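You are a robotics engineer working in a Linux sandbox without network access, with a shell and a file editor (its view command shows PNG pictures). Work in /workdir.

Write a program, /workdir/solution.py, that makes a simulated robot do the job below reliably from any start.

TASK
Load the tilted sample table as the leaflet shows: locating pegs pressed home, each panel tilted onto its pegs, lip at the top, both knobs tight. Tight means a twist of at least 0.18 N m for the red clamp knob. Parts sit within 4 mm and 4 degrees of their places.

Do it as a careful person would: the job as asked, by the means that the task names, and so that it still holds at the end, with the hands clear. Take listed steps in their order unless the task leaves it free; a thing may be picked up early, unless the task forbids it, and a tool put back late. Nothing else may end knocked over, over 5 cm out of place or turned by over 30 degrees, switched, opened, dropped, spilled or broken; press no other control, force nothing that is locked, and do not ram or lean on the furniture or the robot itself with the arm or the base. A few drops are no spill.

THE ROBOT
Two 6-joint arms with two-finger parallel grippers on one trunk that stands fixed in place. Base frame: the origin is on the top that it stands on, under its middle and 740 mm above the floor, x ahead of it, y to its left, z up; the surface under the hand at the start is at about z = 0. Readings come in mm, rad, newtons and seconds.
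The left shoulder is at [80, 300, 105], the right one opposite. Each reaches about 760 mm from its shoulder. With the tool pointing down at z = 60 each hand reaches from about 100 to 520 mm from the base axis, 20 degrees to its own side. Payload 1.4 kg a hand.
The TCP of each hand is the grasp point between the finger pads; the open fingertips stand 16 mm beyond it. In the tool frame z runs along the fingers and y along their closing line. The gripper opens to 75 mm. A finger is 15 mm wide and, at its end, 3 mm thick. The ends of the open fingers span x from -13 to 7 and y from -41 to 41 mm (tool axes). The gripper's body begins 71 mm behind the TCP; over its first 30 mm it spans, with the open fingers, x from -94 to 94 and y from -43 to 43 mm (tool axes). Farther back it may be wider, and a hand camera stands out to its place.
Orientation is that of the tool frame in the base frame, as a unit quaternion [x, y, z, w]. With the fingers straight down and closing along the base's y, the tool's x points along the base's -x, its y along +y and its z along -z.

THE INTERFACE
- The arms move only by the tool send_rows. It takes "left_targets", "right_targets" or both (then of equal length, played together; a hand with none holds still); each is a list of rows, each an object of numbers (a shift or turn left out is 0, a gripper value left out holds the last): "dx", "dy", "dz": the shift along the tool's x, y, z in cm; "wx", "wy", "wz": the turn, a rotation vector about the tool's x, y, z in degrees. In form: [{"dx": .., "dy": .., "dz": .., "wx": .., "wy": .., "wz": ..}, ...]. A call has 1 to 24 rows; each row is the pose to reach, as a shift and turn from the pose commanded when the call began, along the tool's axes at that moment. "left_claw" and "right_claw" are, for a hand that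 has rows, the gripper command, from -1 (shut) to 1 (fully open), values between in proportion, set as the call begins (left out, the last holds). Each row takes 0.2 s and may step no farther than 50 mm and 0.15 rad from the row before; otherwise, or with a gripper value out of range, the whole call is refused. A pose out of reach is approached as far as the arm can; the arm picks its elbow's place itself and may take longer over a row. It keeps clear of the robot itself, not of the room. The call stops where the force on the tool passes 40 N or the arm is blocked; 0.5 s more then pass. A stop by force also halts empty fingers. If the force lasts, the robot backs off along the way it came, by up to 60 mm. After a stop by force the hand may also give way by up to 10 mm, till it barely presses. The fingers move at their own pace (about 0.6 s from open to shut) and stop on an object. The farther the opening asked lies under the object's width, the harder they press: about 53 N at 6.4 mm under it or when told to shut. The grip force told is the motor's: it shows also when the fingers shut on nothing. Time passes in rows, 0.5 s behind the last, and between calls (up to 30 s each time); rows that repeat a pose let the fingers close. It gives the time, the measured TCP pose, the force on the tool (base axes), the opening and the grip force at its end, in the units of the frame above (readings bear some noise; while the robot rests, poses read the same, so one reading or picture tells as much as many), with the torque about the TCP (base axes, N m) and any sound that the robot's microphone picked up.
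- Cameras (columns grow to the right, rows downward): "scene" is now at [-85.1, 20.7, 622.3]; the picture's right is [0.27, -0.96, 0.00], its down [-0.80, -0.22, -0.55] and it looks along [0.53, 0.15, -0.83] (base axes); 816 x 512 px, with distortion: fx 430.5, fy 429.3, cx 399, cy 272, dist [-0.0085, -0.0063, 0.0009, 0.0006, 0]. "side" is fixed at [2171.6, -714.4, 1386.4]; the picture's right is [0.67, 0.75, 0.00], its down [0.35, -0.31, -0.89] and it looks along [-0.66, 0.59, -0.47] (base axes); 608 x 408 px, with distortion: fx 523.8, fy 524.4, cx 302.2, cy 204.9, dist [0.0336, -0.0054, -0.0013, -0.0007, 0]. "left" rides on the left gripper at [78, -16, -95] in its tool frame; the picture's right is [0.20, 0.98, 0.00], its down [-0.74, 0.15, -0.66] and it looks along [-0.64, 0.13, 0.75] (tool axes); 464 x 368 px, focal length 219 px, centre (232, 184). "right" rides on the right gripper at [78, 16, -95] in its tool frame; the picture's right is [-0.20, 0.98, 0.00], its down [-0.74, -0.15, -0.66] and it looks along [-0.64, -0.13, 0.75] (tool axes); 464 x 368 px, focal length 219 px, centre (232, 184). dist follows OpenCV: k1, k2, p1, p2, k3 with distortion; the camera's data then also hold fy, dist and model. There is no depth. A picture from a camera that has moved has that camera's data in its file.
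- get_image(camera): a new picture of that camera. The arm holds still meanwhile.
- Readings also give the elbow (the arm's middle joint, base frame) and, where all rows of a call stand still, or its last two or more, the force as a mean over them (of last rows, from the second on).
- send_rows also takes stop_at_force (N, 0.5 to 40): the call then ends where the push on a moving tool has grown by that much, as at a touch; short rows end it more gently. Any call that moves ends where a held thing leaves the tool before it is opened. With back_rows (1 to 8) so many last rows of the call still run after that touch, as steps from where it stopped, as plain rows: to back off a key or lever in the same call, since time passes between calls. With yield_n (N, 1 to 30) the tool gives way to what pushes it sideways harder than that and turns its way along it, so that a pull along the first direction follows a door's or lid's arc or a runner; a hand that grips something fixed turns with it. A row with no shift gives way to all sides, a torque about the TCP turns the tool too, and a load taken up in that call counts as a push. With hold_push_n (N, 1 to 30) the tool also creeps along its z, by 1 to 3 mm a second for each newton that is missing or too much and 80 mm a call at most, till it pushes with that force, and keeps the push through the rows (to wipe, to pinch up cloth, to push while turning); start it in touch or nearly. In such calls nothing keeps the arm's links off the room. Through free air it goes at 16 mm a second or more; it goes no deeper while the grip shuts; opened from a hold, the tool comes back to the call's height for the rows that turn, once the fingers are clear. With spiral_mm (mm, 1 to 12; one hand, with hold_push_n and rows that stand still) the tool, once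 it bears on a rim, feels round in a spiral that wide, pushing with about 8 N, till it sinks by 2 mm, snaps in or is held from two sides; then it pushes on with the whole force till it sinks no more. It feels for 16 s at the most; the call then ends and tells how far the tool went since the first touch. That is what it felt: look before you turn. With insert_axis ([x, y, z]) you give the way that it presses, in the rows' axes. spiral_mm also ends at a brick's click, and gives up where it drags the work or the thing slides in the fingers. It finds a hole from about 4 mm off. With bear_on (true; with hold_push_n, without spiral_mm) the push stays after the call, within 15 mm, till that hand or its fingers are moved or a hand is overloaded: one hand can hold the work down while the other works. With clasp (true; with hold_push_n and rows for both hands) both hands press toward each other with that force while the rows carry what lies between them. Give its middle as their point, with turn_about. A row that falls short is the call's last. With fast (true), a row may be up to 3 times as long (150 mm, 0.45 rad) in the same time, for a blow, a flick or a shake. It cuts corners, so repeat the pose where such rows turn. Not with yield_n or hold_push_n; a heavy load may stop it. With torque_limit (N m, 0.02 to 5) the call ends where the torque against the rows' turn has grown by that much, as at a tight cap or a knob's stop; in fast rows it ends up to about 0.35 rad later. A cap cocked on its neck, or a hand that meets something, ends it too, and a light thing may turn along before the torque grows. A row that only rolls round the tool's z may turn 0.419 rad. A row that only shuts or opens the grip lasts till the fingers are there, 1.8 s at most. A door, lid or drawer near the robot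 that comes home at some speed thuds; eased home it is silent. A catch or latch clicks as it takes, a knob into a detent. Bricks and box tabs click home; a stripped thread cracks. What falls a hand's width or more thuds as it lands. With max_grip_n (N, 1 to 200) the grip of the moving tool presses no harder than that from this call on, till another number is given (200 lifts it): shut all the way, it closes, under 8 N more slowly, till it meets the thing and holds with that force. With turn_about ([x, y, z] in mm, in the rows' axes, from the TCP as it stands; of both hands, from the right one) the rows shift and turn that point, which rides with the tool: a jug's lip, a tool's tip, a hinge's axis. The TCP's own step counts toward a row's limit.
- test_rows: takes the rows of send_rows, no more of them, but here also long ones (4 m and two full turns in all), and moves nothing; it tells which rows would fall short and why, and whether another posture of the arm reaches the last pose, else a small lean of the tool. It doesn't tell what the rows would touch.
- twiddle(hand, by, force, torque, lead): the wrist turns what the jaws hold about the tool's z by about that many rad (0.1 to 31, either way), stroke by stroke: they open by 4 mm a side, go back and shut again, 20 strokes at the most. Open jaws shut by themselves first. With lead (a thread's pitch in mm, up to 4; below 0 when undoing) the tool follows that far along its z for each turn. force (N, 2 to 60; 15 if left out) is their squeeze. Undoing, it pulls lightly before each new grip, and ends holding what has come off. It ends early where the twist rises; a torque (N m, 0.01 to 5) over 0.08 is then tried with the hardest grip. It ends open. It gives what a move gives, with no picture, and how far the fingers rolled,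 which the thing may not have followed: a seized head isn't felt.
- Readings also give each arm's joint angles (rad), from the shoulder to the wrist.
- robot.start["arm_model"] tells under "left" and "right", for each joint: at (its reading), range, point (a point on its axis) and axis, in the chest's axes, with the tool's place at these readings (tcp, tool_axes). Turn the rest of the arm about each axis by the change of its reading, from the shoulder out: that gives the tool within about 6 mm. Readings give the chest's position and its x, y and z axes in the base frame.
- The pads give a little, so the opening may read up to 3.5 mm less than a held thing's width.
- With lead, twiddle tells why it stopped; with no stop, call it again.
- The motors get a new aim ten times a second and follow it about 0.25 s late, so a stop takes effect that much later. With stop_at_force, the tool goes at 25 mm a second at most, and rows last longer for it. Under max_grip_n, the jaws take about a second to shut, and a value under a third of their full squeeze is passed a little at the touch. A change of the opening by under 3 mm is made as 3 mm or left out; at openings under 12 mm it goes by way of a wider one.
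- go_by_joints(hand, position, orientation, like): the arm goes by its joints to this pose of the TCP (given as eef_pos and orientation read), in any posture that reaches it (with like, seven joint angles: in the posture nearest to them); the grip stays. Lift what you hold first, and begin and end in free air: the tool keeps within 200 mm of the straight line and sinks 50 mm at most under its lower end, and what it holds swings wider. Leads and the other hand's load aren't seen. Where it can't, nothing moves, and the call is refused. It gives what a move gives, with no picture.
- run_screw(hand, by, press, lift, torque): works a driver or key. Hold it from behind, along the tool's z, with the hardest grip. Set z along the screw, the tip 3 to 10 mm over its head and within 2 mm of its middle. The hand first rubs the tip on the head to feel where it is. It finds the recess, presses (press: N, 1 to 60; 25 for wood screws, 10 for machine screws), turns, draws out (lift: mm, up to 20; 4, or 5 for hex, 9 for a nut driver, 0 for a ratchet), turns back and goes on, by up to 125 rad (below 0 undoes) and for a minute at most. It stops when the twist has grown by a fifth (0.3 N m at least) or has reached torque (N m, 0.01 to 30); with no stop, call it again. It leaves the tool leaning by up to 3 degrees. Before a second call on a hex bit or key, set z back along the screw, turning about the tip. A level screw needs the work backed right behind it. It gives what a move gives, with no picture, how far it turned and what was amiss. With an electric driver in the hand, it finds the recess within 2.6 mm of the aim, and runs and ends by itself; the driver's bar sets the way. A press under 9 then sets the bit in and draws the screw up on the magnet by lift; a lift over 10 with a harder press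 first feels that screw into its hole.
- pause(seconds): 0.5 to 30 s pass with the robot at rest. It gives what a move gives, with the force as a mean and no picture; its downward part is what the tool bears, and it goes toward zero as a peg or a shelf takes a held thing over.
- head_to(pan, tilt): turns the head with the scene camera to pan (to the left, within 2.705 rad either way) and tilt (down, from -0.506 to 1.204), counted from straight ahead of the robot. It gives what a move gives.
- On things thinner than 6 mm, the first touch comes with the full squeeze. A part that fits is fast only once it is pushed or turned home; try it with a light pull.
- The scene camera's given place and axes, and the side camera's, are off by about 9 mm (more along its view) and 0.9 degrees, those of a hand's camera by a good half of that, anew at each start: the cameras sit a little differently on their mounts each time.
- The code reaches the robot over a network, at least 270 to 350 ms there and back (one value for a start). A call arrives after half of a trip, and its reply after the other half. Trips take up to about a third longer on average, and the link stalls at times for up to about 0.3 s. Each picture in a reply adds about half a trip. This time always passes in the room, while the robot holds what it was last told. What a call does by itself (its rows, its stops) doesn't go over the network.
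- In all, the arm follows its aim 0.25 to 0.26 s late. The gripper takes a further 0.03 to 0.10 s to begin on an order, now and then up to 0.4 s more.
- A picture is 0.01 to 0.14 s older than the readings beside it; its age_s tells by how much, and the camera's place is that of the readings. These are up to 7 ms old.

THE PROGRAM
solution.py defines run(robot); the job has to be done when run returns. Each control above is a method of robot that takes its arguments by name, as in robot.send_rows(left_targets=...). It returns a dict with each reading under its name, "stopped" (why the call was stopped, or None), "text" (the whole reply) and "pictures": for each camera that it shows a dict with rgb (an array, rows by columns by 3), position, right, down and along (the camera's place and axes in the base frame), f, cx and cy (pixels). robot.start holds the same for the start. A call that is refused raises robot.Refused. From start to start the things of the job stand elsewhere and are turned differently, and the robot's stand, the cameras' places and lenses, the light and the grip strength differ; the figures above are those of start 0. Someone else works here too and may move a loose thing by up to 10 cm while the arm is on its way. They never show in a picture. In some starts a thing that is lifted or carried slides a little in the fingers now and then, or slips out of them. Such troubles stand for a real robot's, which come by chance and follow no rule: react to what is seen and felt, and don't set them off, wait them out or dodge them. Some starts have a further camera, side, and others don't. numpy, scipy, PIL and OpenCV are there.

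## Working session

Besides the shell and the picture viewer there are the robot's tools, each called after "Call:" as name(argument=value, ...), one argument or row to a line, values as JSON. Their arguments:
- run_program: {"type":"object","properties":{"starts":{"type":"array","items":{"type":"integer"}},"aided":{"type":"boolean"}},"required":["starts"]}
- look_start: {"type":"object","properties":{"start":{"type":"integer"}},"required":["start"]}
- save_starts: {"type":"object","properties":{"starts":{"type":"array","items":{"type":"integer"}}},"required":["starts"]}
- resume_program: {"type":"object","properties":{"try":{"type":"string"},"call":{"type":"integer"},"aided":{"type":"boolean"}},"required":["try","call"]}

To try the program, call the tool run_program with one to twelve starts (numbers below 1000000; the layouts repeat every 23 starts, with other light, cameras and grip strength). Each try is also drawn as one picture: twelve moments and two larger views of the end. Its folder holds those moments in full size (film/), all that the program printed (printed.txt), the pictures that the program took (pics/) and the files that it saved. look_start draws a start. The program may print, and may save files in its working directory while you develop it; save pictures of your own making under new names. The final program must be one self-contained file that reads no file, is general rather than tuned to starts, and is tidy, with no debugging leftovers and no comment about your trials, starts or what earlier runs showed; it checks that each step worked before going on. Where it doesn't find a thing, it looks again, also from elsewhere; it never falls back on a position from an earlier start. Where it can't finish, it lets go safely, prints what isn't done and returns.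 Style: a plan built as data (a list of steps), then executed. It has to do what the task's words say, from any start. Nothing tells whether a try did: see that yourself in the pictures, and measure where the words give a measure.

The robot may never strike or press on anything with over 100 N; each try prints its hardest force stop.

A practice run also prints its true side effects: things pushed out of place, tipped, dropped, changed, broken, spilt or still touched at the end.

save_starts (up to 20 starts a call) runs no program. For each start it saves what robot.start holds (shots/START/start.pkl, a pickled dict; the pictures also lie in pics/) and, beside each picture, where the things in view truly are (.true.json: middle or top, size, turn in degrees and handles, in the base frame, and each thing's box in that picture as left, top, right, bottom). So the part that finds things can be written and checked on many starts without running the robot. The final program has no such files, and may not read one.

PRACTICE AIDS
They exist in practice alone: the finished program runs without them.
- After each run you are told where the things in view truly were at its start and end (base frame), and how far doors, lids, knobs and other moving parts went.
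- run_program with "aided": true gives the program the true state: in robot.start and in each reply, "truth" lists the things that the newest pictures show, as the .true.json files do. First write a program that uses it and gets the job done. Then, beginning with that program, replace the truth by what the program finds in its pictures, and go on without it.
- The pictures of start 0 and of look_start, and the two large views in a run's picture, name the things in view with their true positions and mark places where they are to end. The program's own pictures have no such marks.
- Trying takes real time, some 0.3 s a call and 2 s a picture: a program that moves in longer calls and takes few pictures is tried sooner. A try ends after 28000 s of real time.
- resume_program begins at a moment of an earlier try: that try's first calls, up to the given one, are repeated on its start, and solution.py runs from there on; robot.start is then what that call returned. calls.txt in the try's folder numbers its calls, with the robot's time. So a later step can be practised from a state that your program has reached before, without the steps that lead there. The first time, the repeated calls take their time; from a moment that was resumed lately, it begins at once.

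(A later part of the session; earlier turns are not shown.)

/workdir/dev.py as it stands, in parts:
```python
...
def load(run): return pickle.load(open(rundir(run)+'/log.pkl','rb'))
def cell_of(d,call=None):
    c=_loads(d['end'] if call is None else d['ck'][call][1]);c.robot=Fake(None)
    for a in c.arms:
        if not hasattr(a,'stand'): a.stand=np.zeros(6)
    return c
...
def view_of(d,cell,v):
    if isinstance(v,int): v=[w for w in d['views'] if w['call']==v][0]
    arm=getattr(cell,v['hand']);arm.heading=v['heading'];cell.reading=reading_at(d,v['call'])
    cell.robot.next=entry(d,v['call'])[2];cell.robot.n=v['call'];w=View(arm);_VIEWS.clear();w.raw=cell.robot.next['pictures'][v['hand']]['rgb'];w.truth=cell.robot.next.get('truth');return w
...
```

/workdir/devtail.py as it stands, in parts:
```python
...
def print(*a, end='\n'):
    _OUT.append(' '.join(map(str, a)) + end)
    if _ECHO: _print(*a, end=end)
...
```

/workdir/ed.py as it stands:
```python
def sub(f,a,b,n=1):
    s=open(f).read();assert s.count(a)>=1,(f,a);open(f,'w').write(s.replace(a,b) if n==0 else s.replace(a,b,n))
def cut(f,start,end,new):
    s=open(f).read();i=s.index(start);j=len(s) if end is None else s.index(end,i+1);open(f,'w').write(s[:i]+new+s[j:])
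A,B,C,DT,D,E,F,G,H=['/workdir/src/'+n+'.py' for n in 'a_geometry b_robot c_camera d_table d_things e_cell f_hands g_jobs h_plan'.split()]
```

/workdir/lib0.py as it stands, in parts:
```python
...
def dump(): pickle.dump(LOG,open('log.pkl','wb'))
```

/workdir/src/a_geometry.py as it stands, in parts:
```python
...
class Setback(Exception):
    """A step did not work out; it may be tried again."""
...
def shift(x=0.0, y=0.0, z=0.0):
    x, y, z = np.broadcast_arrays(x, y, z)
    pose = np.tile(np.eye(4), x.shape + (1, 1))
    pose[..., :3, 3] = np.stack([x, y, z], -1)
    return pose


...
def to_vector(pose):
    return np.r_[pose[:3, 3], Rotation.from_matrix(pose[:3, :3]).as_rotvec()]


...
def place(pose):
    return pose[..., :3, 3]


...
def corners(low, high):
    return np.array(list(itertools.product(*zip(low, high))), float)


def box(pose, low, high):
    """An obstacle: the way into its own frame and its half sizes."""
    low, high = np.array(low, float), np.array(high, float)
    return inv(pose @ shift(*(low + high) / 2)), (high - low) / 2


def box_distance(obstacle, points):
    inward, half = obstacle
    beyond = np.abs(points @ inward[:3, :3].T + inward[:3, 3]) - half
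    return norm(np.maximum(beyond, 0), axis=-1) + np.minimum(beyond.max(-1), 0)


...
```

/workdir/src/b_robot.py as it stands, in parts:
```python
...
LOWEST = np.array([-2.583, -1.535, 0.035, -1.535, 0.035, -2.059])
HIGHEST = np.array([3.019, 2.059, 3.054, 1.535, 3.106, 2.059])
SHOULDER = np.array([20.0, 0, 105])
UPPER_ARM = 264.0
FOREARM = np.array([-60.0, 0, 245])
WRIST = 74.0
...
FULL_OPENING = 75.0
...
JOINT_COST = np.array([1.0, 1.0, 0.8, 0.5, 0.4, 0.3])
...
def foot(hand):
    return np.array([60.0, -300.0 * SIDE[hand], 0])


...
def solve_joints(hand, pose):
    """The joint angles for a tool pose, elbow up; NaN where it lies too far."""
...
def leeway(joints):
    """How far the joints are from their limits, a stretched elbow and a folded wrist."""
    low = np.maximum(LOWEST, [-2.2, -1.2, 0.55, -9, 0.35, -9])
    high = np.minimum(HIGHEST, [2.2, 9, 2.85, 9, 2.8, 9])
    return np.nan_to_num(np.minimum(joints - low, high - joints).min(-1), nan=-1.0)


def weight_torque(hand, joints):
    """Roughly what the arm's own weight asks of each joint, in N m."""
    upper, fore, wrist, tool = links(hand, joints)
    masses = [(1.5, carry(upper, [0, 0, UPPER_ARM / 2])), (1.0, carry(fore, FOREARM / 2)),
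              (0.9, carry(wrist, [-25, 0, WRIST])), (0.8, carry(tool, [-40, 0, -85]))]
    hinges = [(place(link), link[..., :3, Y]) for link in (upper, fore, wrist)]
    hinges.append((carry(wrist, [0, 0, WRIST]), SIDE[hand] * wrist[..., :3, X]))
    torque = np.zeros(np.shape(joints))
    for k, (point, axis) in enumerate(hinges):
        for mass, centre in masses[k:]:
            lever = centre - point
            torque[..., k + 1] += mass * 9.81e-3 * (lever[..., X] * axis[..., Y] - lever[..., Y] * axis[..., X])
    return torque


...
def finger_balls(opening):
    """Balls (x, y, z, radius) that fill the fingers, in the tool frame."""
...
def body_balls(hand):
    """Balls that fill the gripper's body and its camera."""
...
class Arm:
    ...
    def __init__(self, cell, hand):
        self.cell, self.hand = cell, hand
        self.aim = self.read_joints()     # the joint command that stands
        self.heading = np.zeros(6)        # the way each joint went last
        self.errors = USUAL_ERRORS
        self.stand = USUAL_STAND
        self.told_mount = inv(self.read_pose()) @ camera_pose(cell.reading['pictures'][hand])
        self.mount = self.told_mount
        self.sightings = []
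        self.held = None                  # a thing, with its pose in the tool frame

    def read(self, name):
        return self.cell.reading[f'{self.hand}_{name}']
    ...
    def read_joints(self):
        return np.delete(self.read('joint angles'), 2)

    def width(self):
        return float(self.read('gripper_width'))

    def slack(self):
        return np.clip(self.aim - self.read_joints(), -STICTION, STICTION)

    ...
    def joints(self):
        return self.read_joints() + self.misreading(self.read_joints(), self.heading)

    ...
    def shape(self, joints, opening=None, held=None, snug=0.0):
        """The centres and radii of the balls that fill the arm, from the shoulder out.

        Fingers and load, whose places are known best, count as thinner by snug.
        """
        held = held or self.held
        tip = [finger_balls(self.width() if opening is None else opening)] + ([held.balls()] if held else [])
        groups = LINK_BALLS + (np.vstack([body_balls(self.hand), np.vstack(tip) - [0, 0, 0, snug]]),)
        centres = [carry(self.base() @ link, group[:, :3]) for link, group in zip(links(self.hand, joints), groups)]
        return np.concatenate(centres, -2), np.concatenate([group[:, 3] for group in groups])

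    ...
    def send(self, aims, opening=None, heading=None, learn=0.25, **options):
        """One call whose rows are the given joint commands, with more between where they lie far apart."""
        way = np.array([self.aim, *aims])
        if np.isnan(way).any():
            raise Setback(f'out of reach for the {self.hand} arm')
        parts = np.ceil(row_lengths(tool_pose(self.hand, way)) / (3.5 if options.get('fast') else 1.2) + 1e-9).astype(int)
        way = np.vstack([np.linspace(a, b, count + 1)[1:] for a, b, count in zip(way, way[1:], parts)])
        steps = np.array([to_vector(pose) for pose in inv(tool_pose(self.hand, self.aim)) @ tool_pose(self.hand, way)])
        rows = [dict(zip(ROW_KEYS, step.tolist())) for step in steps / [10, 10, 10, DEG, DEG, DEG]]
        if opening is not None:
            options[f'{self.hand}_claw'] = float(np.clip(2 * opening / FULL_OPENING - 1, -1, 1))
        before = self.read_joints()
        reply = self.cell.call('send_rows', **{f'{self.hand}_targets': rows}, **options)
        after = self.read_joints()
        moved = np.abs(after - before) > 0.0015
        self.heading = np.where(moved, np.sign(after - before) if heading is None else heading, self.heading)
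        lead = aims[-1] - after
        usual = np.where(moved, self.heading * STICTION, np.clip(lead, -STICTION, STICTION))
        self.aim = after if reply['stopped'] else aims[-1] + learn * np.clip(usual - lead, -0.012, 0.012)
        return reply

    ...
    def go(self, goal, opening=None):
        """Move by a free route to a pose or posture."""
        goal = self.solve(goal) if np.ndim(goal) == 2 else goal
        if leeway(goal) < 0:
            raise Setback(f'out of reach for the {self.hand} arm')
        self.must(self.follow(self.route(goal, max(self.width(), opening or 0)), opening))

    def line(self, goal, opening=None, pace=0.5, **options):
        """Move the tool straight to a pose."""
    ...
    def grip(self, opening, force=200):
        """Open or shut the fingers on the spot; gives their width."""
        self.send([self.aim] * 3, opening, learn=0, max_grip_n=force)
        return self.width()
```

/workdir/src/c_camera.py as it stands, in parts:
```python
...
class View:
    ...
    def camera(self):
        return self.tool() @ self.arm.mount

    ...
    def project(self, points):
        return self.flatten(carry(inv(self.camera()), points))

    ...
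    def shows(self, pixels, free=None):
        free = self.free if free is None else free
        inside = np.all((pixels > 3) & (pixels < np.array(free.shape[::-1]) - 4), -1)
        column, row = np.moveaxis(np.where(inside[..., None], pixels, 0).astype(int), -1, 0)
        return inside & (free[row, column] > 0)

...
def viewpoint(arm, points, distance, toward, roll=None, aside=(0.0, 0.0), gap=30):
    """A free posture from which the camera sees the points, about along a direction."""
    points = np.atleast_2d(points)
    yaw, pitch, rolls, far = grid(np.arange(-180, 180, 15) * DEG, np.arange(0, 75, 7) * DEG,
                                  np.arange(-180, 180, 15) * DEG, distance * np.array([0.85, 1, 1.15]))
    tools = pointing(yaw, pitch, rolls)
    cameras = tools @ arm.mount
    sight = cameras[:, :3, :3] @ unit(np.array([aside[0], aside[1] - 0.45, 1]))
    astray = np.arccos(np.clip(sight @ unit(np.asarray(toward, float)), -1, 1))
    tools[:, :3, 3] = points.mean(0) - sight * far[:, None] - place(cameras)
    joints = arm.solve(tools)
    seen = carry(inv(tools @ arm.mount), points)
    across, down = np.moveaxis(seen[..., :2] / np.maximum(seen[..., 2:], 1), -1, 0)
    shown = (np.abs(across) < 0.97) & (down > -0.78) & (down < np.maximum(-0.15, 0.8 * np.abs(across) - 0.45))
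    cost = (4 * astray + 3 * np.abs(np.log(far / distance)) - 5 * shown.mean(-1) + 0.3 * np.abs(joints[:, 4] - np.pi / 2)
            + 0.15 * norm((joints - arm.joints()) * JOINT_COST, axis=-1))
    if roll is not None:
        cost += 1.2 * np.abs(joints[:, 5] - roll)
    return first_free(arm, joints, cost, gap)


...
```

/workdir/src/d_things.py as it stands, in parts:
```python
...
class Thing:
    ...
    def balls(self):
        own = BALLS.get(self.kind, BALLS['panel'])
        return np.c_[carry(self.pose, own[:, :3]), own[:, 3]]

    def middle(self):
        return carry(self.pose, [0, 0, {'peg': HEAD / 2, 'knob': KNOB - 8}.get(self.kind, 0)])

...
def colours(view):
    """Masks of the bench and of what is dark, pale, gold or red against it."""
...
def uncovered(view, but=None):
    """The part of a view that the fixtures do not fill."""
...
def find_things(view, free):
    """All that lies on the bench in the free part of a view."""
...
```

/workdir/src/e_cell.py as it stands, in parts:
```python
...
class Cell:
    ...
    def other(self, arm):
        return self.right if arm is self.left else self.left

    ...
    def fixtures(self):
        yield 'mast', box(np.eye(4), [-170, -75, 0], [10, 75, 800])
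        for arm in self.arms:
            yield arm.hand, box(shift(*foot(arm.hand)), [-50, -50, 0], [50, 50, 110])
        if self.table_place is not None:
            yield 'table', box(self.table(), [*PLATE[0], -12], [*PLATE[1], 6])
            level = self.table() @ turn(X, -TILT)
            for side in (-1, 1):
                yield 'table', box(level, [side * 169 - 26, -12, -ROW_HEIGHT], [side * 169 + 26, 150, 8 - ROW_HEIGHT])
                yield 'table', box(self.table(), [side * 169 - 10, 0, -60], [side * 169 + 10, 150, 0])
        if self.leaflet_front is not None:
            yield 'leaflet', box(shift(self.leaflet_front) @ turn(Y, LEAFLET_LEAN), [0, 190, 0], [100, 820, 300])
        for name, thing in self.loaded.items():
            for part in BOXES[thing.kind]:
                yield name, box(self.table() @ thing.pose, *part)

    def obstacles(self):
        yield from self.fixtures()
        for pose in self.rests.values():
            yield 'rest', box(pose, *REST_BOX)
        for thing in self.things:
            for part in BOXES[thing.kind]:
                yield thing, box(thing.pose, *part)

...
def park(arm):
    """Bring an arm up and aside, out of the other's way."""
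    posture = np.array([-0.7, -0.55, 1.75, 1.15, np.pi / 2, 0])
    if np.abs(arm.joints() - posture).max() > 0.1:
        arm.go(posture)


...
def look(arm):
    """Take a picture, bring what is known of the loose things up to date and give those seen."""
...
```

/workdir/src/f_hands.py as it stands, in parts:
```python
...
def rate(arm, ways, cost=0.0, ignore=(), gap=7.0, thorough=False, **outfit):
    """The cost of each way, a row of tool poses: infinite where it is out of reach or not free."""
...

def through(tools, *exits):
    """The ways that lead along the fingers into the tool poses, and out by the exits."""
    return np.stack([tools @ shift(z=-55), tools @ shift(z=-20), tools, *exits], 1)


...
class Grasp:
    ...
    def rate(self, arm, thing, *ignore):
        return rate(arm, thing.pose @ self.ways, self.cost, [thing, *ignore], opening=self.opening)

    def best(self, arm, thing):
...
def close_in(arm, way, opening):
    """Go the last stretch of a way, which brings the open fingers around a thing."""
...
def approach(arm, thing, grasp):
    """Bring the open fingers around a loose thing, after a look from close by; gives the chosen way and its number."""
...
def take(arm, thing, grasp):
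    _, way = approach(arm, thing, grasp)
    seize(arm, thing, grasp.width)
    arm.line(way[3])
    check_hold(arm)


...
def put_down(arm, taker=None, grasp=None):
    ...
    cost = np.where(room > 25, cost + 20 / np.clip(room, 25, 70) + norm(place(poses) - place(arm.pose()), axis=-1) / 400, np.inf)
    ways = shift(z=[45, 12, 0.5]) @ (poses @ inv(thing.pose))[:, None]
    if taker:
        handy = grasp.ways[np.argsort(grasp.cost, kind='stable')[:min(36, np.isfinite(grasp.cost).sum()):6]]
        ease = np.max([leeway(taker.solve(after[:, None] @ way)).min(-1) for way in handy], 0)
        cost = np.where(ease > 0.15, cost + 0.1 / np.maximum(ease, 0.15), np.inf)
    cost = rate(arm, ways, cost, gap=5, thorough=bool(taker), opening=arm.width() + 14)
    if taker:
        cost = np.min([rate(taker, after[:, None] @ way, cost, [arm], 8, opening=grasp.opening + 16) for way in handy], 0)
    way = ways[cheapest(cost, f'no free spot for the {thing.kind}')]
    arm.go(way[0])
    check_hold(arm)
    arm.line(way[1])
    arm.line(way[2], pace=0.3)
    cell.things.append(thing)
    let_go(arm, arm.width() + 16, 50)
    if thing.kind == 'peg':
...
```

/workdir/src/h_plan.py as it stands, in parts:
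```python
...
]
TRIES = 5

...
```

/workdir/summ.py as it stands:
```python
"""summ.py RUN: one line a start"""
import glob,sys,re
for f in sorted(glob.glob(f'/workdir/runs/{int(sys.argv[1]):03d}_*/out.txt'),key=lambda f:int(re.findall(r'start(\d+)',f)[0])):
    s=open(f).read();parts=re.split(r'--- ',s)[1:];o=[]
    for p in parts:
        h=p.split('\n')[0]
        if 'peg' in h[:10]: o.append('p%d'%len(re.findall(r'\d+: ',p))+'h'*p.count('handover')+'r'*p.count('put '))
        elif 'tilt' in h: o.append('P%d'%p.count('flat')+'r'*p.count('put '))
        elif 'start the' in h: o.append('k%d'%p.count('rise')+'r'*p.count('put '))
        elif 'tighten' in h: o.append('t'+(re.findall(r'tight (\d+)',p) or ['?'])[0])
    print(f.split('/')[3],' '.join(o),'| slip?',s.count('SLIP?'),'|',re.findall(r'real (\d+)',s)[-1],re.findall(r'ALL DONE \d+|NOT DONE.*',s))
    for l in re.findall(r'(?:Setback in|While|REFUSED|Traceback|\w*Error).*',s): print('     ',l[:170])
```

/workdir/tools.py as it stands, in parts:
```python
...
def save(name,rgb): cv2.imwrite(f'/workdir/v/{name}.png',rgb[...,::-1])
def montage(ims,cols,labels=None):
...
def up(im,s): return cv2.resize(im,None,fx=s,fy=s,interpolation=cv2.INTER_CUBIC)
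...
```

```bash
cd /workdir && cat exp/probe.py; echo ------; cat t6.py; echo ------; cat t7.py; echo -----; cat t8.py; echo ----; cat tools.py; python3 summ.py 41
```

```text
def experiment(cell):
    out = []
    rng = np.random.default_rng(1)
    def gap(arm, q):
        c, r = arm.shape(np.atleast_2d(q))
        c, r = c[:, 5:], r[5:]
        own = np.minimum(*[norm(c - (foot(h) + [0, 0, 70]), axis=-1) - 55 - r for h in SIDE])
        mast = box_distance(box(np.eye(4), [-170, -75, 0], [10, 75, 800]), c) - r
        return np.minimum(own, mast).min(-1)
    for arm in cell.arms: park(arm)
    for arm, opening, count in ((cell.right, 75, 150), (cell.right, 26, 70), (cell.left, 75, 110)):
        arm.go(np.array([0.3, 0, 1.7, 1.2, np.pi / 2, 0]), opening); arm.grip(opening)
        n = 0
        while n < count:
            s = SIDE[arm.hand]
            kind = rng.integers(4)
            if kind < 2:
                b = rng.uniform(-1.8, 1.8); d = np.array([np.cos(b), np.sin(b), 0]); end = foot(arm.hand) + 60 * d
            elif kind == 2:
                b = rng.uniform(-1.3, 1.3); d = np.array([np.cos(b), np.sin(b), 0]); end = np.array([-10, 0, 0]) + 30 * d
            else:
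                b = s * rng.uniform(0, 1.3); d = np.array([np.cos(b), -np.sin(b), 0]); end = foot(arm.hand) * [1, -1, 1] + 60 * d
            z = rng.choice([20, 20, 40, 75, 120])
            R = pointing(rng.uniform(-np.pi, np.pi), rng.uniform(0, 0.7) * (rng.random() < 0.6), rng.uniform(-np.pi, np.pi))
            poses = shift(*(end + [0, 0, z] + np.linspace(170, 0, 23)[:, None] * d).T) @ R
            q = solve_joints(arm.hand, poses)
            ok = np.cumprod(leeway(q) > 0.02) > 0
            if ok.sum() < 5: continue
            g = gap(arm, q[ok])
            if g[0] < 55 or g[-1] > 5: continue
            poses = np.vstack([(shift(z=90) @ poses[0])[None], poses[ok]])
            steps = np.array([to_vector(p) for p in inv(tool_pose(arm.hand, arm.aim)) @ poses])
            rows = [dict(zip(ROW_KEYS, step.tolist())) for step in steps / [10, 10, 10, DEG, DEG, DEG]]
            try: text = cell.robot.test_rows(**{f'{arm.hand}_targets': rows})['text']
            except cell.robot.Refused as e: text = 'refused ' + str(e)
            out.append((arm.hand, opening, kind, poses, text)); n += 1
        park(arm)
    _pk.dump(out, open('probe.pkl', 'wb'))
    print('done', out[0][-1])
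------
from dev import *
import re,collections
P=pickle.load(open('runs/042_start1/probe.pkl','rb'))
print(collections.Counter(re.sub(r'[\d.]+','#',re.findall(r'\((.*?);',t)[0]) if '(' in t else t[:60] for *_,t in P))
B=[]
for h,w,kind,poses,t in P:
    m=re.search(r'\(row (\d+): the arm would meet the robot.s body; short by ([\d.]+) mm',t)
    if not m: continue
    k=int(m.group(1))-1
    if k<2: continue
    s=float(m.group(2));step=norm(place(poses[k]-poses[k-1]))
    B.append((h,w,kind,between(poses[k],poses[k-1],min(s/step,1)),s))
print(len(B))
if __name__=='__main__':
  c=cell_of(load('41_1'))
  for kind in ((0,1),(2,),(3,)):
    o=[]
    for h,w,kd,pose,s in B:
        if kd not in kind: continue
        arm=getattr(c,h);arm.stand=np.zeros(6);cen,r=arm.shape(solve_joints(h,pose),opening=w)
        if kd==2: g=box_distance(box(np.eye(4), [-170, -75, 0], [10, 75, 800]),cen)-r;rel=cen
        else: rel=cen-foot(h)*[1,-1 if kd==3 else 1,1];g=np.minimum(norm(rel-[0,0,45],axis=-1),norm(rel-[0,0,105],axis=-1))-55-r;g[:10]=99
        i=g.argmin();o.append((round(g[i]),h[0],w,int(i)-13,rel[i].round().astype(int).tolist(),round(r[i]),s))
    o.sort();print(kind,len(o))
    for x in o[::max(1,len(o)//35)]: print('  ',x)
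------
from t6 import *
from scipy.optimize import minimize
c=cell_of(load('41_1'));D=[]
for h,w,kd,pose,s in B:
    arm=getattr(c,h);arm.stand=np.zeros(6);cen,r=arm.shape(solve_joints(h,pose),opening=w)
    D.append((h,kd,cen,r))
def own(p,h,kd,cen,r):
    rel=(cen-foot(h)*[1,-1 if kd==3 else 1,1])[10:];r2=r[10:]
    g1=(box_distance(box(np.eye(4),[-p[0],-p[1],-50],[p[0],p[1],p[2]]),rel)-r2).min()
    g2=(box_distance(box(np.eye(4),[-p[3],-p[4],-50],[p[5],p[4],p[6]]),rel)-r2).min()
    g3=(norm(cen[10:,None]-cen[:5],axis=-1)-r2[:,None]-p[7]).min() if kd!=3 else 99
    return g1,g2,g3
def loss(p):
    g=np.array([min(own(p,*x)) for x in D if x[1]!=2])-10
    return np.where(g>0,6*g,-g).mean()+0.001*np.abs(p).sum()
p=minimize(loss,[40,100,15,45,45,55,100,55],method='Powell',options=dict(maxfev=900)).x
g=np.array([own(p,*x) for x in D if x[1]!=2]);print(p.round(),np.percentile(g.min(1),[0,5,25,50,75,90,97,100]),np.bincount(g.argmin(1)))
def mast(p,h,kd,cen,r):
    return (box_distance(box(np.eye(4),[-170,-p[1],-50],[p[0],p[1],p[2]]),cen[5:])-r[5:]).min(),(box_distance(box(np.eye(4),[-170,-p[4],-50],[p[3],p[4],800]),cen[5:])-r[5:]).min()
def loss(p):
    g=np.array([min(mast(p,*x)) for x in D if x[1]==2])-10
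    return np.where(g>0,6*g,-g).mean()+0.001*np.abs(p).sum()
p=minimize(loss,[30,75,60,0,50],method='Powell',options=dict(maxfev=900)).x
g=np.array([mast(p,*x) for x in D if x[1]==2]);print(p.round(),np.percentile(g.min(1),[0,5,25,50,75,90,97,100]),np.bincount(g.argmin(1)))
-----
from dev import *
ims=[]
for run,call in (('41_12',124),('41_12',122),('41_8',321),('41_22',209)):
    d=load(run);c=cell_of(d);call=min(v['call'] for v in d['views'] if v['call']>=call);v=view_of(d,c,call);free=uncovered(v);masks=colours(v);pale=masks['silver'];redness=v.rgb[...,0]
    im=v.raw.copy();im[free==0]//=2;im[pale]=(im[pale]*[1,.6,1]).astype(np.uint8);im=up(im,2)
    for pixel,point in round_blobs(v,pale,free,10,10):
        poses = [lying(point, heading) for heading in np.arange(0, np.pi, 12 * DEG)]
        pose = max(poses, key=lambda each: overlap(v, carry(each, HEAD_BODY), pale, free))
        fits = [v.fit(contour(HEAD_BODY, -1), lying(point, np.arctan2(*pose[1::-1, Z]) + angle),[2, 20, 20, 0.3, 1e-3, 1e-3], image=redness, free=free) for angle in (0, np.pi)]
        for fit in fits:
            head=carry(fit.pose,HEAD_BODY)
            print(run,call,pixel,point.round(),fit.agreeing,round(overlap(v,head,pale,free),2),stands_out(v,head,masks['bench'],free),round(pin_evidence(v,fit.pose,masks),2))
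        im=dots(v,carry(fit.pose,contour(HEAD_BODY)(place(inv(fit.pose)@v.camera())).points),im=im)
    print([ (t.kind,t.middle().round()) for t in find_things(v,free)])
    ims.append(im[:400])
save('a',montage(ims,2))
----
import pickle,numpy as np,cv2,json
np.set_printoptions(suppress=True,precision=3,linewidth=200)
def S(i): return pickle.load(open(f'/workdir/shots/{i}/start.pkl','rb'))
def save(name,rgb): cv2.imwrite(f'/workdir/v/{name}.png',rgb[...,::-1])
def montage(ims,cols,labels=None):
    h=max(i.shape[0] for i in ims);w=max(i.shape[1] for i in ims)
    rows=(len(ims)+cols-1)//cols
    M=np.zeros((rows*h,cols*w,3),np.uint8)
    for k,im in enumerate(ims):
        im=np.ascontiguousarray(im).copy()
        if im.ndim==2: im=np.dstack([im]*3)
        if labels is not None: cv2.putText(im,str(labels[k]),(4,16),0,0.5,(255,255,0),1)
        M[k//cols*h:k//cols*h+im.shape[0],k%cols*w:k%cols*w+im.shape[1]]=im
    return M
def up(im,s): return cv2.resize(im,None,fx=s,fy=s,interpolation=cv2.INTER_CUBIC)
def scatter(x,y,xr,yr,col=None,size=(460,330),title=''):
    im=np.full((size[1],size[0],3),255,np.uint8)
    fx=lambda v:int((v-xr[0])/(xr[1]-xr[0])*size[0]);fy=lambda v:int((yr[1]-v)/(yr[1]-yr[0])*size[1])
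    def ticks(r):
        st=10**np.floor(np.log10((r[1]-r[0])/3));st*=[1,2,5][int(np.searchsorted([9,18],(r[1]-r[0])/st))];return np.arange(np.ceil(r[0]/st)*st,r[1],st)
    for t in ticks(xr): cv2.line(im,(fx(t),0),(fx(t),size[1]),(215,)*3 if abs(t)>1e-9 else (120,)*3);cv2.putText(im,f'{t:g}',(fx(t),size[1]-3),0,.35,(0,0,0))
    for t in ticks(yr): cv2.line(im,(0,fy(t)),(size[0],fy(t)),(215,)*3 if abs(t)>1e-9 else (120,)*3);cv2.putText(im,f'{t:g}',(2,fy(t)),0,.35,(0,0,0))
    C=[(220,0,0),(0,150,0),(0,0,255),(200,120,0),(150,0,150),(0,0,0)]
    for i in range(len(x)): cv2.circle(im,(fx(x[i]),fy(y[i])),2,C[int(col[i])%6 if col is not None else 0],-1)
    cv2.putText(im,title,(40,14),0,.5,(0,0,0));cv2.rectangle(im,(0,0),(size[0]-1,size[1]-1),(0,0,0));return im
041_start1 p3 p4 p18 p0 | slip? 1 | 493 ['NOT DONE press peg 3 home', 'NOT DONE']
      Setback in "press peg 3 home": the fingers were held up on their way in.
      Setback in "press peg 3 home": the peg does not keep still.
      Setback in "press peg 3 home": the fingers were held up on their way in.
      Setback in "press peg 3 home": the peg does not keep still.
      Setback in "press peg 3 home": the fingers were held up on their way in.
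041_start4 p32hhrrr | slip? 4 | 716 ['NOT DONE press peg 6 home', 'NOT DONE']
      Setback in "press peg 6 home": peg 6 did not go home.
      Setback in "press peg 6 home": the peg does not show in the other hand.
      Setback in "press peg 6 home": the peg is not where it was seen.
      Setback in "press peg 6 home": the peg does not show in the other hand.
      Setback in "press peg 6 home": the right hand cannot get at the peg.
041_start5 p1 p1 p2h p1hr p2hr p3hr P1 P1 P1 k1r t25 k7r t25 | slip? 3 | 1373 ['ALL DONE 1262']
      Setback in "press peg 1 home": no free spot for the peg.
041_start6 p1 p10h p11h p1h p4hr p0rrr | slip? 1 | 786 ['NOT DONE press peg 1 home', 'NOT DONE']
      Setback in "press peg 1 home": the fingers missed the peg.
      Setback in "press peg 1 home": the peg is not where it was seen.
      Setback in "press peg 1 home": no free spot for the peg.
      Setback in "press peg 1 home": no free spot for the peg.
      Setback in "press peg 1 home": no free spot for the peg.
041_start7 p1 p1 p2 p0rrrrr | slip? 0 | 357 ['NOT DONE press peg 3 home', 'NOT DONE']
      Setback in "press peg 3 home": no free spot for the peg.
      Setback in "press peg 3 home": no free spot for the peg.
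      Setback in "press peg 3 home": no free spot for the peg.
      Setback in "press peg 3 home": no free spot for the peg.
      Setback in "press peg 3 home": no free spot for the peg.
041_start8 p7hhr p1hrrrr p1hrr p0rr | slip? 0 | 821 ['NOT DONE press peg 3 home', 'NOT DONE']
      Setback in "press peg 6 home": peg 6 did not go home.
      Setback in "press peg 6 home": the left hand cannot get at the peg.
      Setback in "press peg 5 home": no free spot for the peg.
      Setback in "press peg 5 home": no free spot for the peg.
      Setback in "press peg 5 home": no free spot for the peg.
      Setback in "press peg 4 home": no free spot for the peg.
      Setback in "press peg 3 home": the peg is not where it was seen.
      Setback in "press peg 3 home": the peg is not where it was seen.
      Setback in "press peg 3 home": the peg is not where it was seen.
      Setback in "press peg 3 home": no free spot for the peg.
      Setback in "press peg 3 home": no free spot for the peg.
041_start9 p2 p7 p4h p3h p3hrr p0 | slip? 0 | 1109 ['NOT DONE press peg 1 home', 'NOT DONE']
      Setback in "press peg 2 home": no free spot for the peg.
      Setback in "press peg 2 home": no free spot for the peg.
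      Setback in "press peg 1 home": no peg can be taken.
      Setback in "press peg 1 home": no peg can be taken.
      Setback in "press peg 1 home": no peg can be taken.
      Setback in "press peg 1 home": no peg can be taken.
      Setback in "press peg 1 home": no peg can be taken.
041_start10 p2 p1 p3h p3h p2hr p0rrrrr | slip? 0 | 636 ['NOT DONE press peg 1 home', 'NOT DONE']
      Setback in "press peg 2 home": no free spot for the peg.
      Setback in "press peg 1 home": no free spot for the peg.
      Setback in "press peg 1 home": no free spot for the peg.
      Setback in "press peg 1 home": no free spot for the peg.
      Setback in "press peg 1 home": no free spot for the peg.
      Setback in "press peg 1 home": no free spot for the peg.
041_start11 p1 p1 p1 p2h p5hrrrr p5hr P1 P1 P1 k3r t25 k1r t25 | slip? 2 | 1489 ['ALL DONE 1428']
      Setback in "press peg 2 home": no free spot for the peg.
      Setback in "press peg 2 home": no free spot for the peg.
      Setback in "press peg 2 home": no free spot for the peg.
      Setback in "press peg 1 home": no free spot for the peg.
      Setback in "start the left knob": the fingers were held up on their way in.
      Setback in "start the left knob": the fingers were held up on their way in.
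      Setback in "start the left knob": the fingers were held up on their way in.
      Setback in "start the right knob": the right hand cannot get at the knob.
      Setback in "start the right knob": no free spot for the knob.
041_start12 p1 p3 p1 p0 | slip? 0 | 353 ['NOT DONE press peg 3 home', 'NOT DONE']
      Setback in "press peg 3 home": the right hand cannot get at the peg.
      Setback in "press peg 3 home": the peg is not where it was seen.
      Setback in "press peg 3 home": the peg is not where it was seen.
      Setback in "press peg 3 home": the peg is not where it was seen.
      Setback in "press peg 3 home": the peg is not where it was seen.
041_start14 p1 p1 p1 p2h p3hhr p0rrrrr | slip? 1 | 566 ['NOT DONE press peg 1 home', 'NOT DONE']
      Setback in "press peg 2 home": the peg does not show in the other hand.
      Setback in "press peg 1 home": no free spot for the peg.
      Setback in "press peg 1 home": no free spot for the peg.
      Setback in "press peg 1 home": no free spot for the peg.
      Setback in "press peg 1 home": no free spot for the peg.
      Setback in "press peg 1 home": no free spot for the peg.
041_start22 p3 p5 p3 p1h p0 | slip? 1 | 587 ['NOT DONE press peg 2 home', 'NOT DONE']
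      Setback in "press peg 2 home": the peg is not where it was seen.
      Setback in "press peg 2 home": the fingers were held up on their way in.
      Setback in "press peg 2 home": the peg does not keep still.
      Setback in "press peg 2 home": the fingers were held up on their way in.
      Setback in "press peg 2 home": the peg does not keep still.
```

View /workdir/start0/pics/000_scene.png

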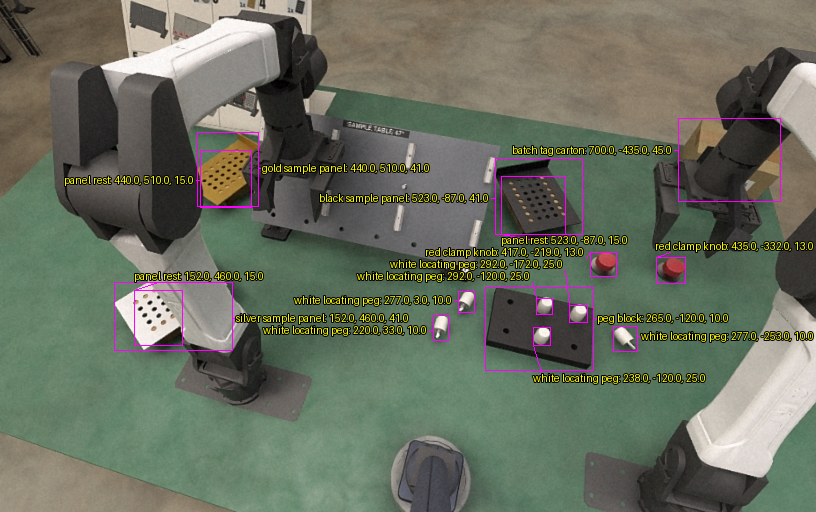

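```bash
cd /workdir && export OMP_NUM_THREADS=1 && grep -n "held=" src/*.py; grep -n "leeway" src/*.py; cat > t10.py <<'E'
from t6 import *
c=cell_of(load('41_1'))
o=[]
for h,w,kd,pose,s in B:
    arm=getattr(c,h);arm.stand=np.zeros(6);cen,r=arm.shape(solve_joints(h,pose),opening=w)
    nb=13+len(body_balls(h))
    if kd==2:
        obs=[box(np.eye(4),[-170,-43,-50],[43,43,61]),box(np.eye(4),[-170,-75,0],[10,75,800])]
    else:
        f=foot(h)*[1,-1 if kd==3 else 1,1]
        obs=[box(shift(*f),[-60,-121,-50],[60,121,14]),box(shift(*f),[-50,-50,0],[50,50,110])]
    g=np.array([box_distance(ob,cen[10:])-r[10:] for ob in obs])
    up_=(norm(cen[10:,None]-cen[:5],axis=-1)-r[10:,None]-55).min() if kd<2 else 99
    k,i=np.unravel_index(g.argmin(),g.shape)
    if up_<g.min(): o.append(('upper',up_));continue
    o.append((('mast' if kd==2 else 'arm')+str(k)+('finger' if i+10>=nb else 'body'),g.min()))
for n in sorted(set(x[0] for x in o)):
    v=np.array([x[1] for x in o if x[0]==n]);print(n,len(v),np.percentile(v,[0,25,50,75,90,100]).round())
E
python3 t10.py
```

```text
src/b_robot.py:162:    def shape(self, joints, opening=None, held=None, snug=0.0):
src/b_robot.py:65:def leeway(joints):
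src/b_robot.py:211:            nodes = nodes[leeway(nodes) > 0.03]
src/b_robot.py:282:        if leeway(goal) < 0:
src/b_robot.py:292:        if leeway(postures[-1]) < -0.03 or np.isnan(postures).any():
src/c_camera.py:193:    order = np.flatnonzero(leeway(joints) > 0.05)
src/f_hands.py:10:    room = leeway(joints).min(-1)
src/f_hands.py:196:        ease = np.max([leeway(taker.solve(after[:, None] @ way)).min(-1) for way in handy], 0)
src/f_hands.py:252:    cost = np.where(leeway(giver.solve(tools)) > 0.25, z / 100, np.inf)
src/h_plan.py:33:        gaps = np.where(leeway(joints) > 0, arm.clearance(np.nan_to_num(joints)), -np.inf)
Counter({"row #: the arm would meet the robot's body": 260, 'row #: joint # at its end (# is at the shoulder)': 57, 'every row is in reach': 5, 'row #: the arm would meet the other arm': 4, 'row #: joint #, # at its end (# is at the shoulder)': 4})
260
arm0body 3 [-14.  -5.   4.   7.   9.  10.]
arm0finger 47 [-15.  -5.   0.   9.  10.  17.]
arm1body 4 [-13.  -7.   0.   8.  15.  19.]
arm1finger 10 [0. 4. 5. 6. 7. 9.]
mast0body 3 [4. 5. 7. 7. 7. 7.]
mast0finger 12 [-4.  1.  4.  8. 10. 17.]
mast1body 31 [-45. -30. -19. -10.  -6.   5.]
mast1finger 1 [-10. -10. -10. -10. -10. -10.]
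upper 149 [-25. -14.  -9.   2.   9.  17.]
```

```bash
cd /workdir && export OMP_NUM_THREADS=1 && cp -r src src_041 && cat > e1.py <<'E'
from ed import *
import re
# leeway as a method, on the commanded joints, with the wrist's distance from the base axis
cut(B,'def leeway(joints):','def weight_torque','')
sub(B,'''    def slack(self):''','''    def leeway(self, joints):
        """How far postures are from the joints' limits, a stretched elbow, a folded wrist and a wrist over the foot."""
        told = joints - self.errors[0]
        low = np.maximum(LOWEST, [-2.2, -1.2, 0.55, -9, 0.35, -9])
        high = np.minimum(HIGHEST, [2.2, 9, 2.85, 9, 2.8, 9])
        pitches = np.cumsum(told[..., 1:4], -1) + [0, np.arctan2(FOREARM[X], FOREARM[Z]), 0]
        out = SHOULDER[X] + np.sin(pitches) @ [UPPER_ARM, norm(FOREARM), WRIST]
        return np.nan_to_num(np.minimum(np.minimum(told - low, high - told).min(-1), (out - 60) / 200), nan=-1.0)

    def slack(self):''')
sub(B,'leeway(nodes)','self.leeway(nodes)');sub(B,'if leeway(goal)','if self.leeway(goal)');sub(B,'if leeway(postures[-1])','if self.leeway(postures[-1])')
sub(C,'leeway(joints) > 0.05','arm.leeway(joints) > 0.05')
sub(F,'room = leeway(joints)','room = arm.leeway(joints)');sub(F,'[leeway(taker','[taker.leeway(taker');sub(F,'leeway(giver.solve','giver.leeway(giver.solve')
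sub(H,'leeway(joints)','arm.leeway(joints)')
sub(C,'''+ 0.15 * norm((joints - arm.joints()) * JOINT_COST, axis=-1))''','''+ 0.15 * norm((joints - arm.joints()) * JOINT_COST, axis=-1) + 0.03 / np.maximum(arm.leeway(joints), 0.05))''')
# the taker's hand counts as empty
sub(B,'def shape(self, joints, opening=None, held=None, snug=0.0):','def shape(self, joints, opening=None, snug=0.0, bare=False):')
sub(B,'''        held = held or self.held
        tip = [finger_balls(self.width() if opening is None else opening)] + ([held.balls()] if held else [])
''','''        tip = [finger_balls(self.width() if opening is None else opening)]
        tip += [self.held.balls()] if self.held and not bare else []
''')
sub(F,'[arm], 8, opening=grasp.opening + 16) for way in handy]','[arm], 8, opening=grasp.opening + 16, bare=True)\n                       for way in handy]')
# rows that fall short
sub(B,'''        way = np.array([self.aim, *aims])
        if np.isnan(way).any():''','''        aims = np.clip(aims, LOWEST + 0.01, HIGHEST - 0.01)
        way = np.array([self.aim, *aims])
        if np.isnan(way).any():''')
sub(B,'''        after = self.read_joints()
        moved''','''        if 'out of reach' in reply['text']:
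            reply['stopped'] = reply['stopped'] or 'out of reach'
        after = self.read_joints()
        moved''')
sub(B,'''        self.aim = after if reply['stopped'] else aims[-1] + learn * np.clip(usual - lead, -0.012, 0.012)
''','''        self.aim = after if reply['stopped'] else aims[-1] + learn * np.clip(usual - lead, -0.012, 0.012)
''')
sub(B,'''        self.held = None                  # a thing, with its pose in the tool frame
''','''        self.held = None                  # a thing, with its pose in the tool frame
        self.mishaps = []                 # the tool poses of grasps that did not work out
''')
# the robot's own feet
sub(E,'''yield 'mast', box(np.eye(4), [-170, -75, 0], [10, 75, 800])''','''yield 'mast', box(np.eye(4), [-170, -62, 0], [2, 62, 800])''')
sub(E,'''        for pose in self.rests.values():''','''        yield 'foot', box(np.eye(4), [-43, -43, 0], [43, 43, 61])
        for arm in self.arms:
            yield 'foot', box(shift(*foot(arm.hand)), [-60, -121, 0], [60, 121, 14])
        for pose in self.rests.values():''')
# mishaps
sub(F,'''        return rate(arm, thing.pose @ self.ways, self.cost, [thing, *ignore], opening=self.opening)
''','''        ways = thing.pose @ self.ways
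        shunned = sum(3 * likeness(ways[:, 2], pose) for pose in arm.mishaps)
        return rate(arm, ways, self.cost + shunned, [thing, *ignore], opening=self.opening)
''')
sub(F,'''def through(tools''','''def likeness(poses, pose):
    """How like a pose each of several is, from 0 to 1."""
    apart = norm(place(poses - pose), axis=-1) / 30, norm(poses[:, :3, :3] - pose[:3, :3], axis=(1, 2)) / 0.7
    return 1 / (1 + norm(apart, axis=0) ** 4)


def through(tools''')
E
python3 e1.py && grep -n "def approach" -A22 src/f_hands.py
```

```text
125:def approach(arm, thing, grasp):
126-    """Bring the open fingers around a loose thing, after a look from close by; gives the chosen way and its number."""
127-    park(arm.cell.other(arm))
128-    way = grasp.way(arm, thing)
129-    for _ in range(3):
130-        arm.go(way[0], FULL_OPENING)
131-        if thing not in look(arm):
132-            raise Setback(f'the {thing.kind} is not where it was seen')
133-        best = grasp.best(arm, thing)
134-        way = thing.pose @ grasp.ways[best]
135-        off = to_vector(inv(arm.pose()) @ way[0])
136-        if norm(off[:3]) < 12 and norm(off[3:]) < 0.3:
137-            close_in(arm, way, grasp.opening)
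138-            return best, way
139-    raise Setback(f'the {thing.kind} does not keep still')
140-
141-
142-def take(arm, thing, grasp):
143-    _, way = approach(arm, thing, grasp)
144-    seize(arm, thing, grasp.width)
145-    arm.line(way[3])
146-    check_hold(arm)
147-
```

```bash
cd /workdir && export OMP_NUM_THREADS=1 && cat > e2.py <<'E'
from ed import *
cut(F,'def approach(','def take(','''def approach(arm, thing, grasp):
    """Bring the open fingers around a loose thing, after a look from close by; gives the chosen way's number and poses."""
    park(arm.cell.other(arm))
    way = grasp.way(arm, thing)
    try:
        for _ in range(3):
            arm.go(way[0], FULL_OPENING)
            if thing not in look(arm):
                raise Setback(f'the {thing.kind} is not where it was seen')
            best = grasp.best(arm, thing)
            way = thing.pose @ grasp.ways[best]
            off = to_vector(inv(arm.pose()) @ way[0])
            if norm(off[:3]) < 12 and norm(off[3:]) < 0.3:
                close_in(arm, way, grasp.opening)
                return best, way
        raise Setback(f'the {thing.kind} does not keep still')
    except Setback:
        arm.mishaps.append(way[2])
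        raise


''')
sub(F,'''        arm.grip(opening)
        arm.line(arm.pose() @ shift(z=-45))
        raise''','''        arm.mishaps.append(arm.pose())
        arm.grip(opening)
        arm.line(arm.pose() @ shift(z=-45))
        raise''')
sub(H,'TRIES = 5','TRIES = 8')
E
python3 e2.py; python3 - <<'E'
import pickle
L=pickle.load(open('/workdir/layouts.pkl','rb'))
print(sorted(L));print(L[9])
E
cat > t11.py <<'E'
"""peg detection against the layouts, in the survey's pictures"""
from dev import *
L=pickle.load(open('layouts.pkl','rb'))
def bench(runs,finder=None):
    o=[];false=[]
    for run in runs:
        d=load(run);n=int(run.split('_')[1])%23
        ks=sorted(k for k,v in d['ck'].items() if 'peg 6' in v[0]);c=cell_of(d,ks[0]);c.things=[t for t in c.things if t.kind!='peg']
        pegs=[(np.array(t[1],float),t[2],t[3]) for t in L[n] if 'locating' in t[0]]
        for v in [v for v in d['views'] if v['call']<ks[0]]:
            w=view_of(d,c,v);free=uncovered(w);eye=place(w.camera())
            found=[t for t in find_things(w,free) if t.kind=='peg']
            for p,yaw,tilt in pegs:
                if norm(p-eye)<380 and w.shows(w.project(p+corners([-12]*3,[12]*3)),free).all():
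                    m=[t for t in found if norm((t.middle()-p)[:2])<18]
                    o.append((run,v['call'],p,norm(p-eye),yaw,tilt,m[0].pose if m else None))
            false+=[(run,v['call'],t.middle().round()) for t in found if all(norm((t.middle()-p)[:2])>18 for p,_,_ in pegs)]
    return o,false
if __name__=='__main__':
    o,false=bench(['41_%d'%k for k in (1,5,6,7,9,10,11,12,14,22)])
    pickle.dump((o,false),open(sys.argv[1],'wb'))
    print(len(o),sum(x[-1] is None for x in o),len(false))
E
time python3 t11.py b_old.pkl
```

```text
[0, 1, 2, 3, 4, 5, 6, 7, 8, 9, 10, 11, 12, 13, 14, 15, 16, 17, 18, 19, 20, 21, 22]
[('black sample panel', [497.0, -208.0, 41.0], -91.0, 0.0), ('gold sample panel', [457.0, 330.0, 41.0], -73.0, 0.0), ('leaflet', [713.0, 484.0, 133.0], -94.0, 0.0), ('peg block', [315.0, -270.0, 10.0], -90.0, 0.0), ('red clamp knob', [544.0, -307.0, 13.0], -88.0, 0.0), ('red clamp knob', [574.0, -433.0, 13.0], 37.0, 0.0), ('silver sample panel', [242.0, 275.0, 41.0], -82.0, 0.0), ('white locating peg', [137.0, -150.0, 10.0], -109.0, 90.0), ('white locating peg', [234.0, -99.0, 10.0], 110.0, 90.0), ('white locating peg', [288.0, -322.0, 25.0], -90.0, 0.0), ('white locating peg', [342.0, -270.0, 25.0], -90.0, 0.0), ('white locating peg', [386.0, -215.0, 10.0], -118.0, 90.0), ('white locating peg', [475.0, -346.0, 10.0], 83.0, 90.0)]
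159 19 39
real	4m18.303s
user	4m15.600s
sys	0m2.572s
```

```bash
cd /workdir && export OMP_NUM_THREADS=1 && cat > t12.py <<'E'
from dev import *
o,false=pickle.load(open(sys.argv[1],'rb'))
for x in o:
    if x[-1] is None: print('miss',x[0],x[1],x[2],round(x[3]),x[4],x[5])
for f in false: print('false',*f)
e=[]
for x in o:
    if x[-1] is not None and x[5]>45:
        h=np.degrees(np.arctan2(x[-1][1,2],x[-1][0,2]));e.append((x[0],x[1],round(x[3]),round((h-x[4]+180)%360-180)))
import collections
print(sorted(y[3] for y in e))
E
python3 t12.py b_old.pkl
```

```text
miss 41_7 56 [ 295. -135.   10.] 322 -31.0 90.0
miss 41_7 58 [ 282. -205.   10.] 312 -5.0 90.0
miss 41_9 54 [ 386. -215.   10.] 340 -118.0 90.0
miss 41_9 56 [ 386. -215.   10.] 352 -118.0 90.0
miss 41_9 62 [ 386. -215.   10.] 278 -118.0 90.0
miss 41_9 64 [ 386. -215.   10.] 286 -118.0 90.0
miss 41_9 66 [ 475. -346.   10.] 271 83.0 90.0
miss 41_9 102 [ 386. -215.   10.] 282 -118.0 90.0
miss 41_9 111 [ 386. -215.   10.] 370 -118.0 90.0
miss 41_9 113 [234. -99.  10.] 362 110.0 90.0
miss 41_9 113 [ 386. -215.   10.] 305 -118.0 90.0
miss 41_9 161 [ 475. -346.   10.] 284 83.0 90.0
miss 41_9 196 [ 386. -215.   10.] 369 -118.0 90.0
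miss 41_9 206 [ 386. -215.   10.] 326 -118.0 90.0
miss 41_9 208 [ 386. -215.   10.] 266 -118.0 90.0
miss 41_9 216 [ 137. -150.   10.] 263 -109.0 90.0
miss 41_22 55 [ 181. -125.   10.] 268 5.0 90.0
miss 41_22 61 [ 276. -391.   25.] 258 -89.0 0.0
miss 41_22 67 [ 276. -391.   25.] 338 -89.0 0.0
false 41_5 3 [ 342. -143.   32.]
false 41_6 5 [ 397. -197.   10.]
false 41_6 58 [ 278. -328.   10.]
false 41_7 12 [153. -34.  10.]
false 41_7 52 [152. -32.  10.]
false 41_11 8 [ 301. -164.   33.]
false 41_11 8 [ 249. -335.    9.]
false 41_11 8 [ 301. -217.   32.]
false 41_11 8 [ 301. -270.   32.]
false 41_11 22 [219.  -7.  10.]
false 41_11 37 [147. -84.  10.]
false 41_11 46 [ 301. -164.   32.]
false 41_11 46 [ 301. -216.   32.]
false 41_11 46 [ 301. -268.   32.]
false 41_11 52 [148. -85.  10.]
false 41_11 52 [ 302. -270.   32.]
false 41_11 52 [ 301. -218.   32.]
false 41_11 52 [219.  -2.  10.]
false 41_11 54 [219.  -2.  10.]
false 41_11 54 [ 302. -269.   32.]
false 41_11 54 [ 302. -217.   31.]
false 41_11 56 [ 252. -331.    9.]
false 41_11 56 [ 302. -269.   31.]
false 41_11 56 [219.  -2.   9.]
false 41_11 56 [ 302. -217.   31.]
false 41_11 56 [ 302. -165.   31.]
false 41_11 58 [ 252. -331.   10.]
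false 41_11 58 [ 302. -217.   32.]
false 41_11 58 [ 301. -165.   32.]
false 41_11 62 [ 302. -268.   30.]
false 41_11 64 [ 301. -268.   32.]
false 41_22 8 [ 272. -433.   10.]
false 41_22 53 [ 249. -118.   10.]
false 41_22 53 [24. 41. 10.]
false 41_22 55 [ 250. -118.    9.]
false 41_22 57 [ 249. -117.   10.]
false 41_22 74 [ 249. -119.   10.]
false 41_22 82 [ 250. -118.    9.]
false 41_22 84 [ 249. -118.   10.]
[-178, -94, -11, -3, -2, -2, -2, -2, -1, -1, -1, -1, -1, -1, -1, -1, -1, -1, -1, 0, 0, 0, 0, 0, 0, 0, 0, 0, 0, 0, 0, 0, 0, 0, 0, 0, 0, 0, 0, 0, 0, 0, 0, 0, 0, 1, 1, 1, 1, 1, 1, 1, 1, 1, 1, 1, 1, 1, 1, 1, 1, 1, 1, 2, 2, 3, 3, 3, 5, 5, 6, 7, 39, 90, 91, 91, 96, 117]
```

```bash
cd /workdir && export OMP_NUM_THREADS=1 && cat > t13.py <<'E'
from dev import *
o,false=pickle.load(open(sys.argv[1],'rb'));ims=[];lab=[];D={}
def crop(run,call,p):
    if run not in D:
        d=load(run);ks=sorted(k for k,v in d['ck'].items() if 'peg 6' in v[0]);D[run]=d,cell_of(d,ks[0])
    d,c=D[run];w=view_of(d,c,call);u,v=w.project(p).astype(int);m=colours(w)['silver']
    im=np.pad(w.raw,((30,30),(30,30),(0,0)))[v:v+60,u:u+60];mm=np.pad(m,30)[v:v+60,u:u+60];im2=im.copy();im2[mm]=(255,0,255)
    ims.append(up(np.hstack([im,im2]),2.5));lab.append(f'{run} {call}')
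for x in o:
    bad=x[-1] is not None and x[5]>45 and abs((np.degrees(np.arctan2(x[-1][1,2],x[-1][0,2]))-x[4]+180)%360-180)>10
    if x[-1] is None or bad: crop(x[0],x[1],x[2]);lab[-1]+=' heading'*int(bad)
for f in false:
    if f[0]!='41_11' and norm(f[2][:2]-[249,-118])>5: crop(*f);lab[-1]+=' false'
save('a',montage(ims,6,lab))
E
python3 t13.py b_old.pkl
```

```text
(no output)
```

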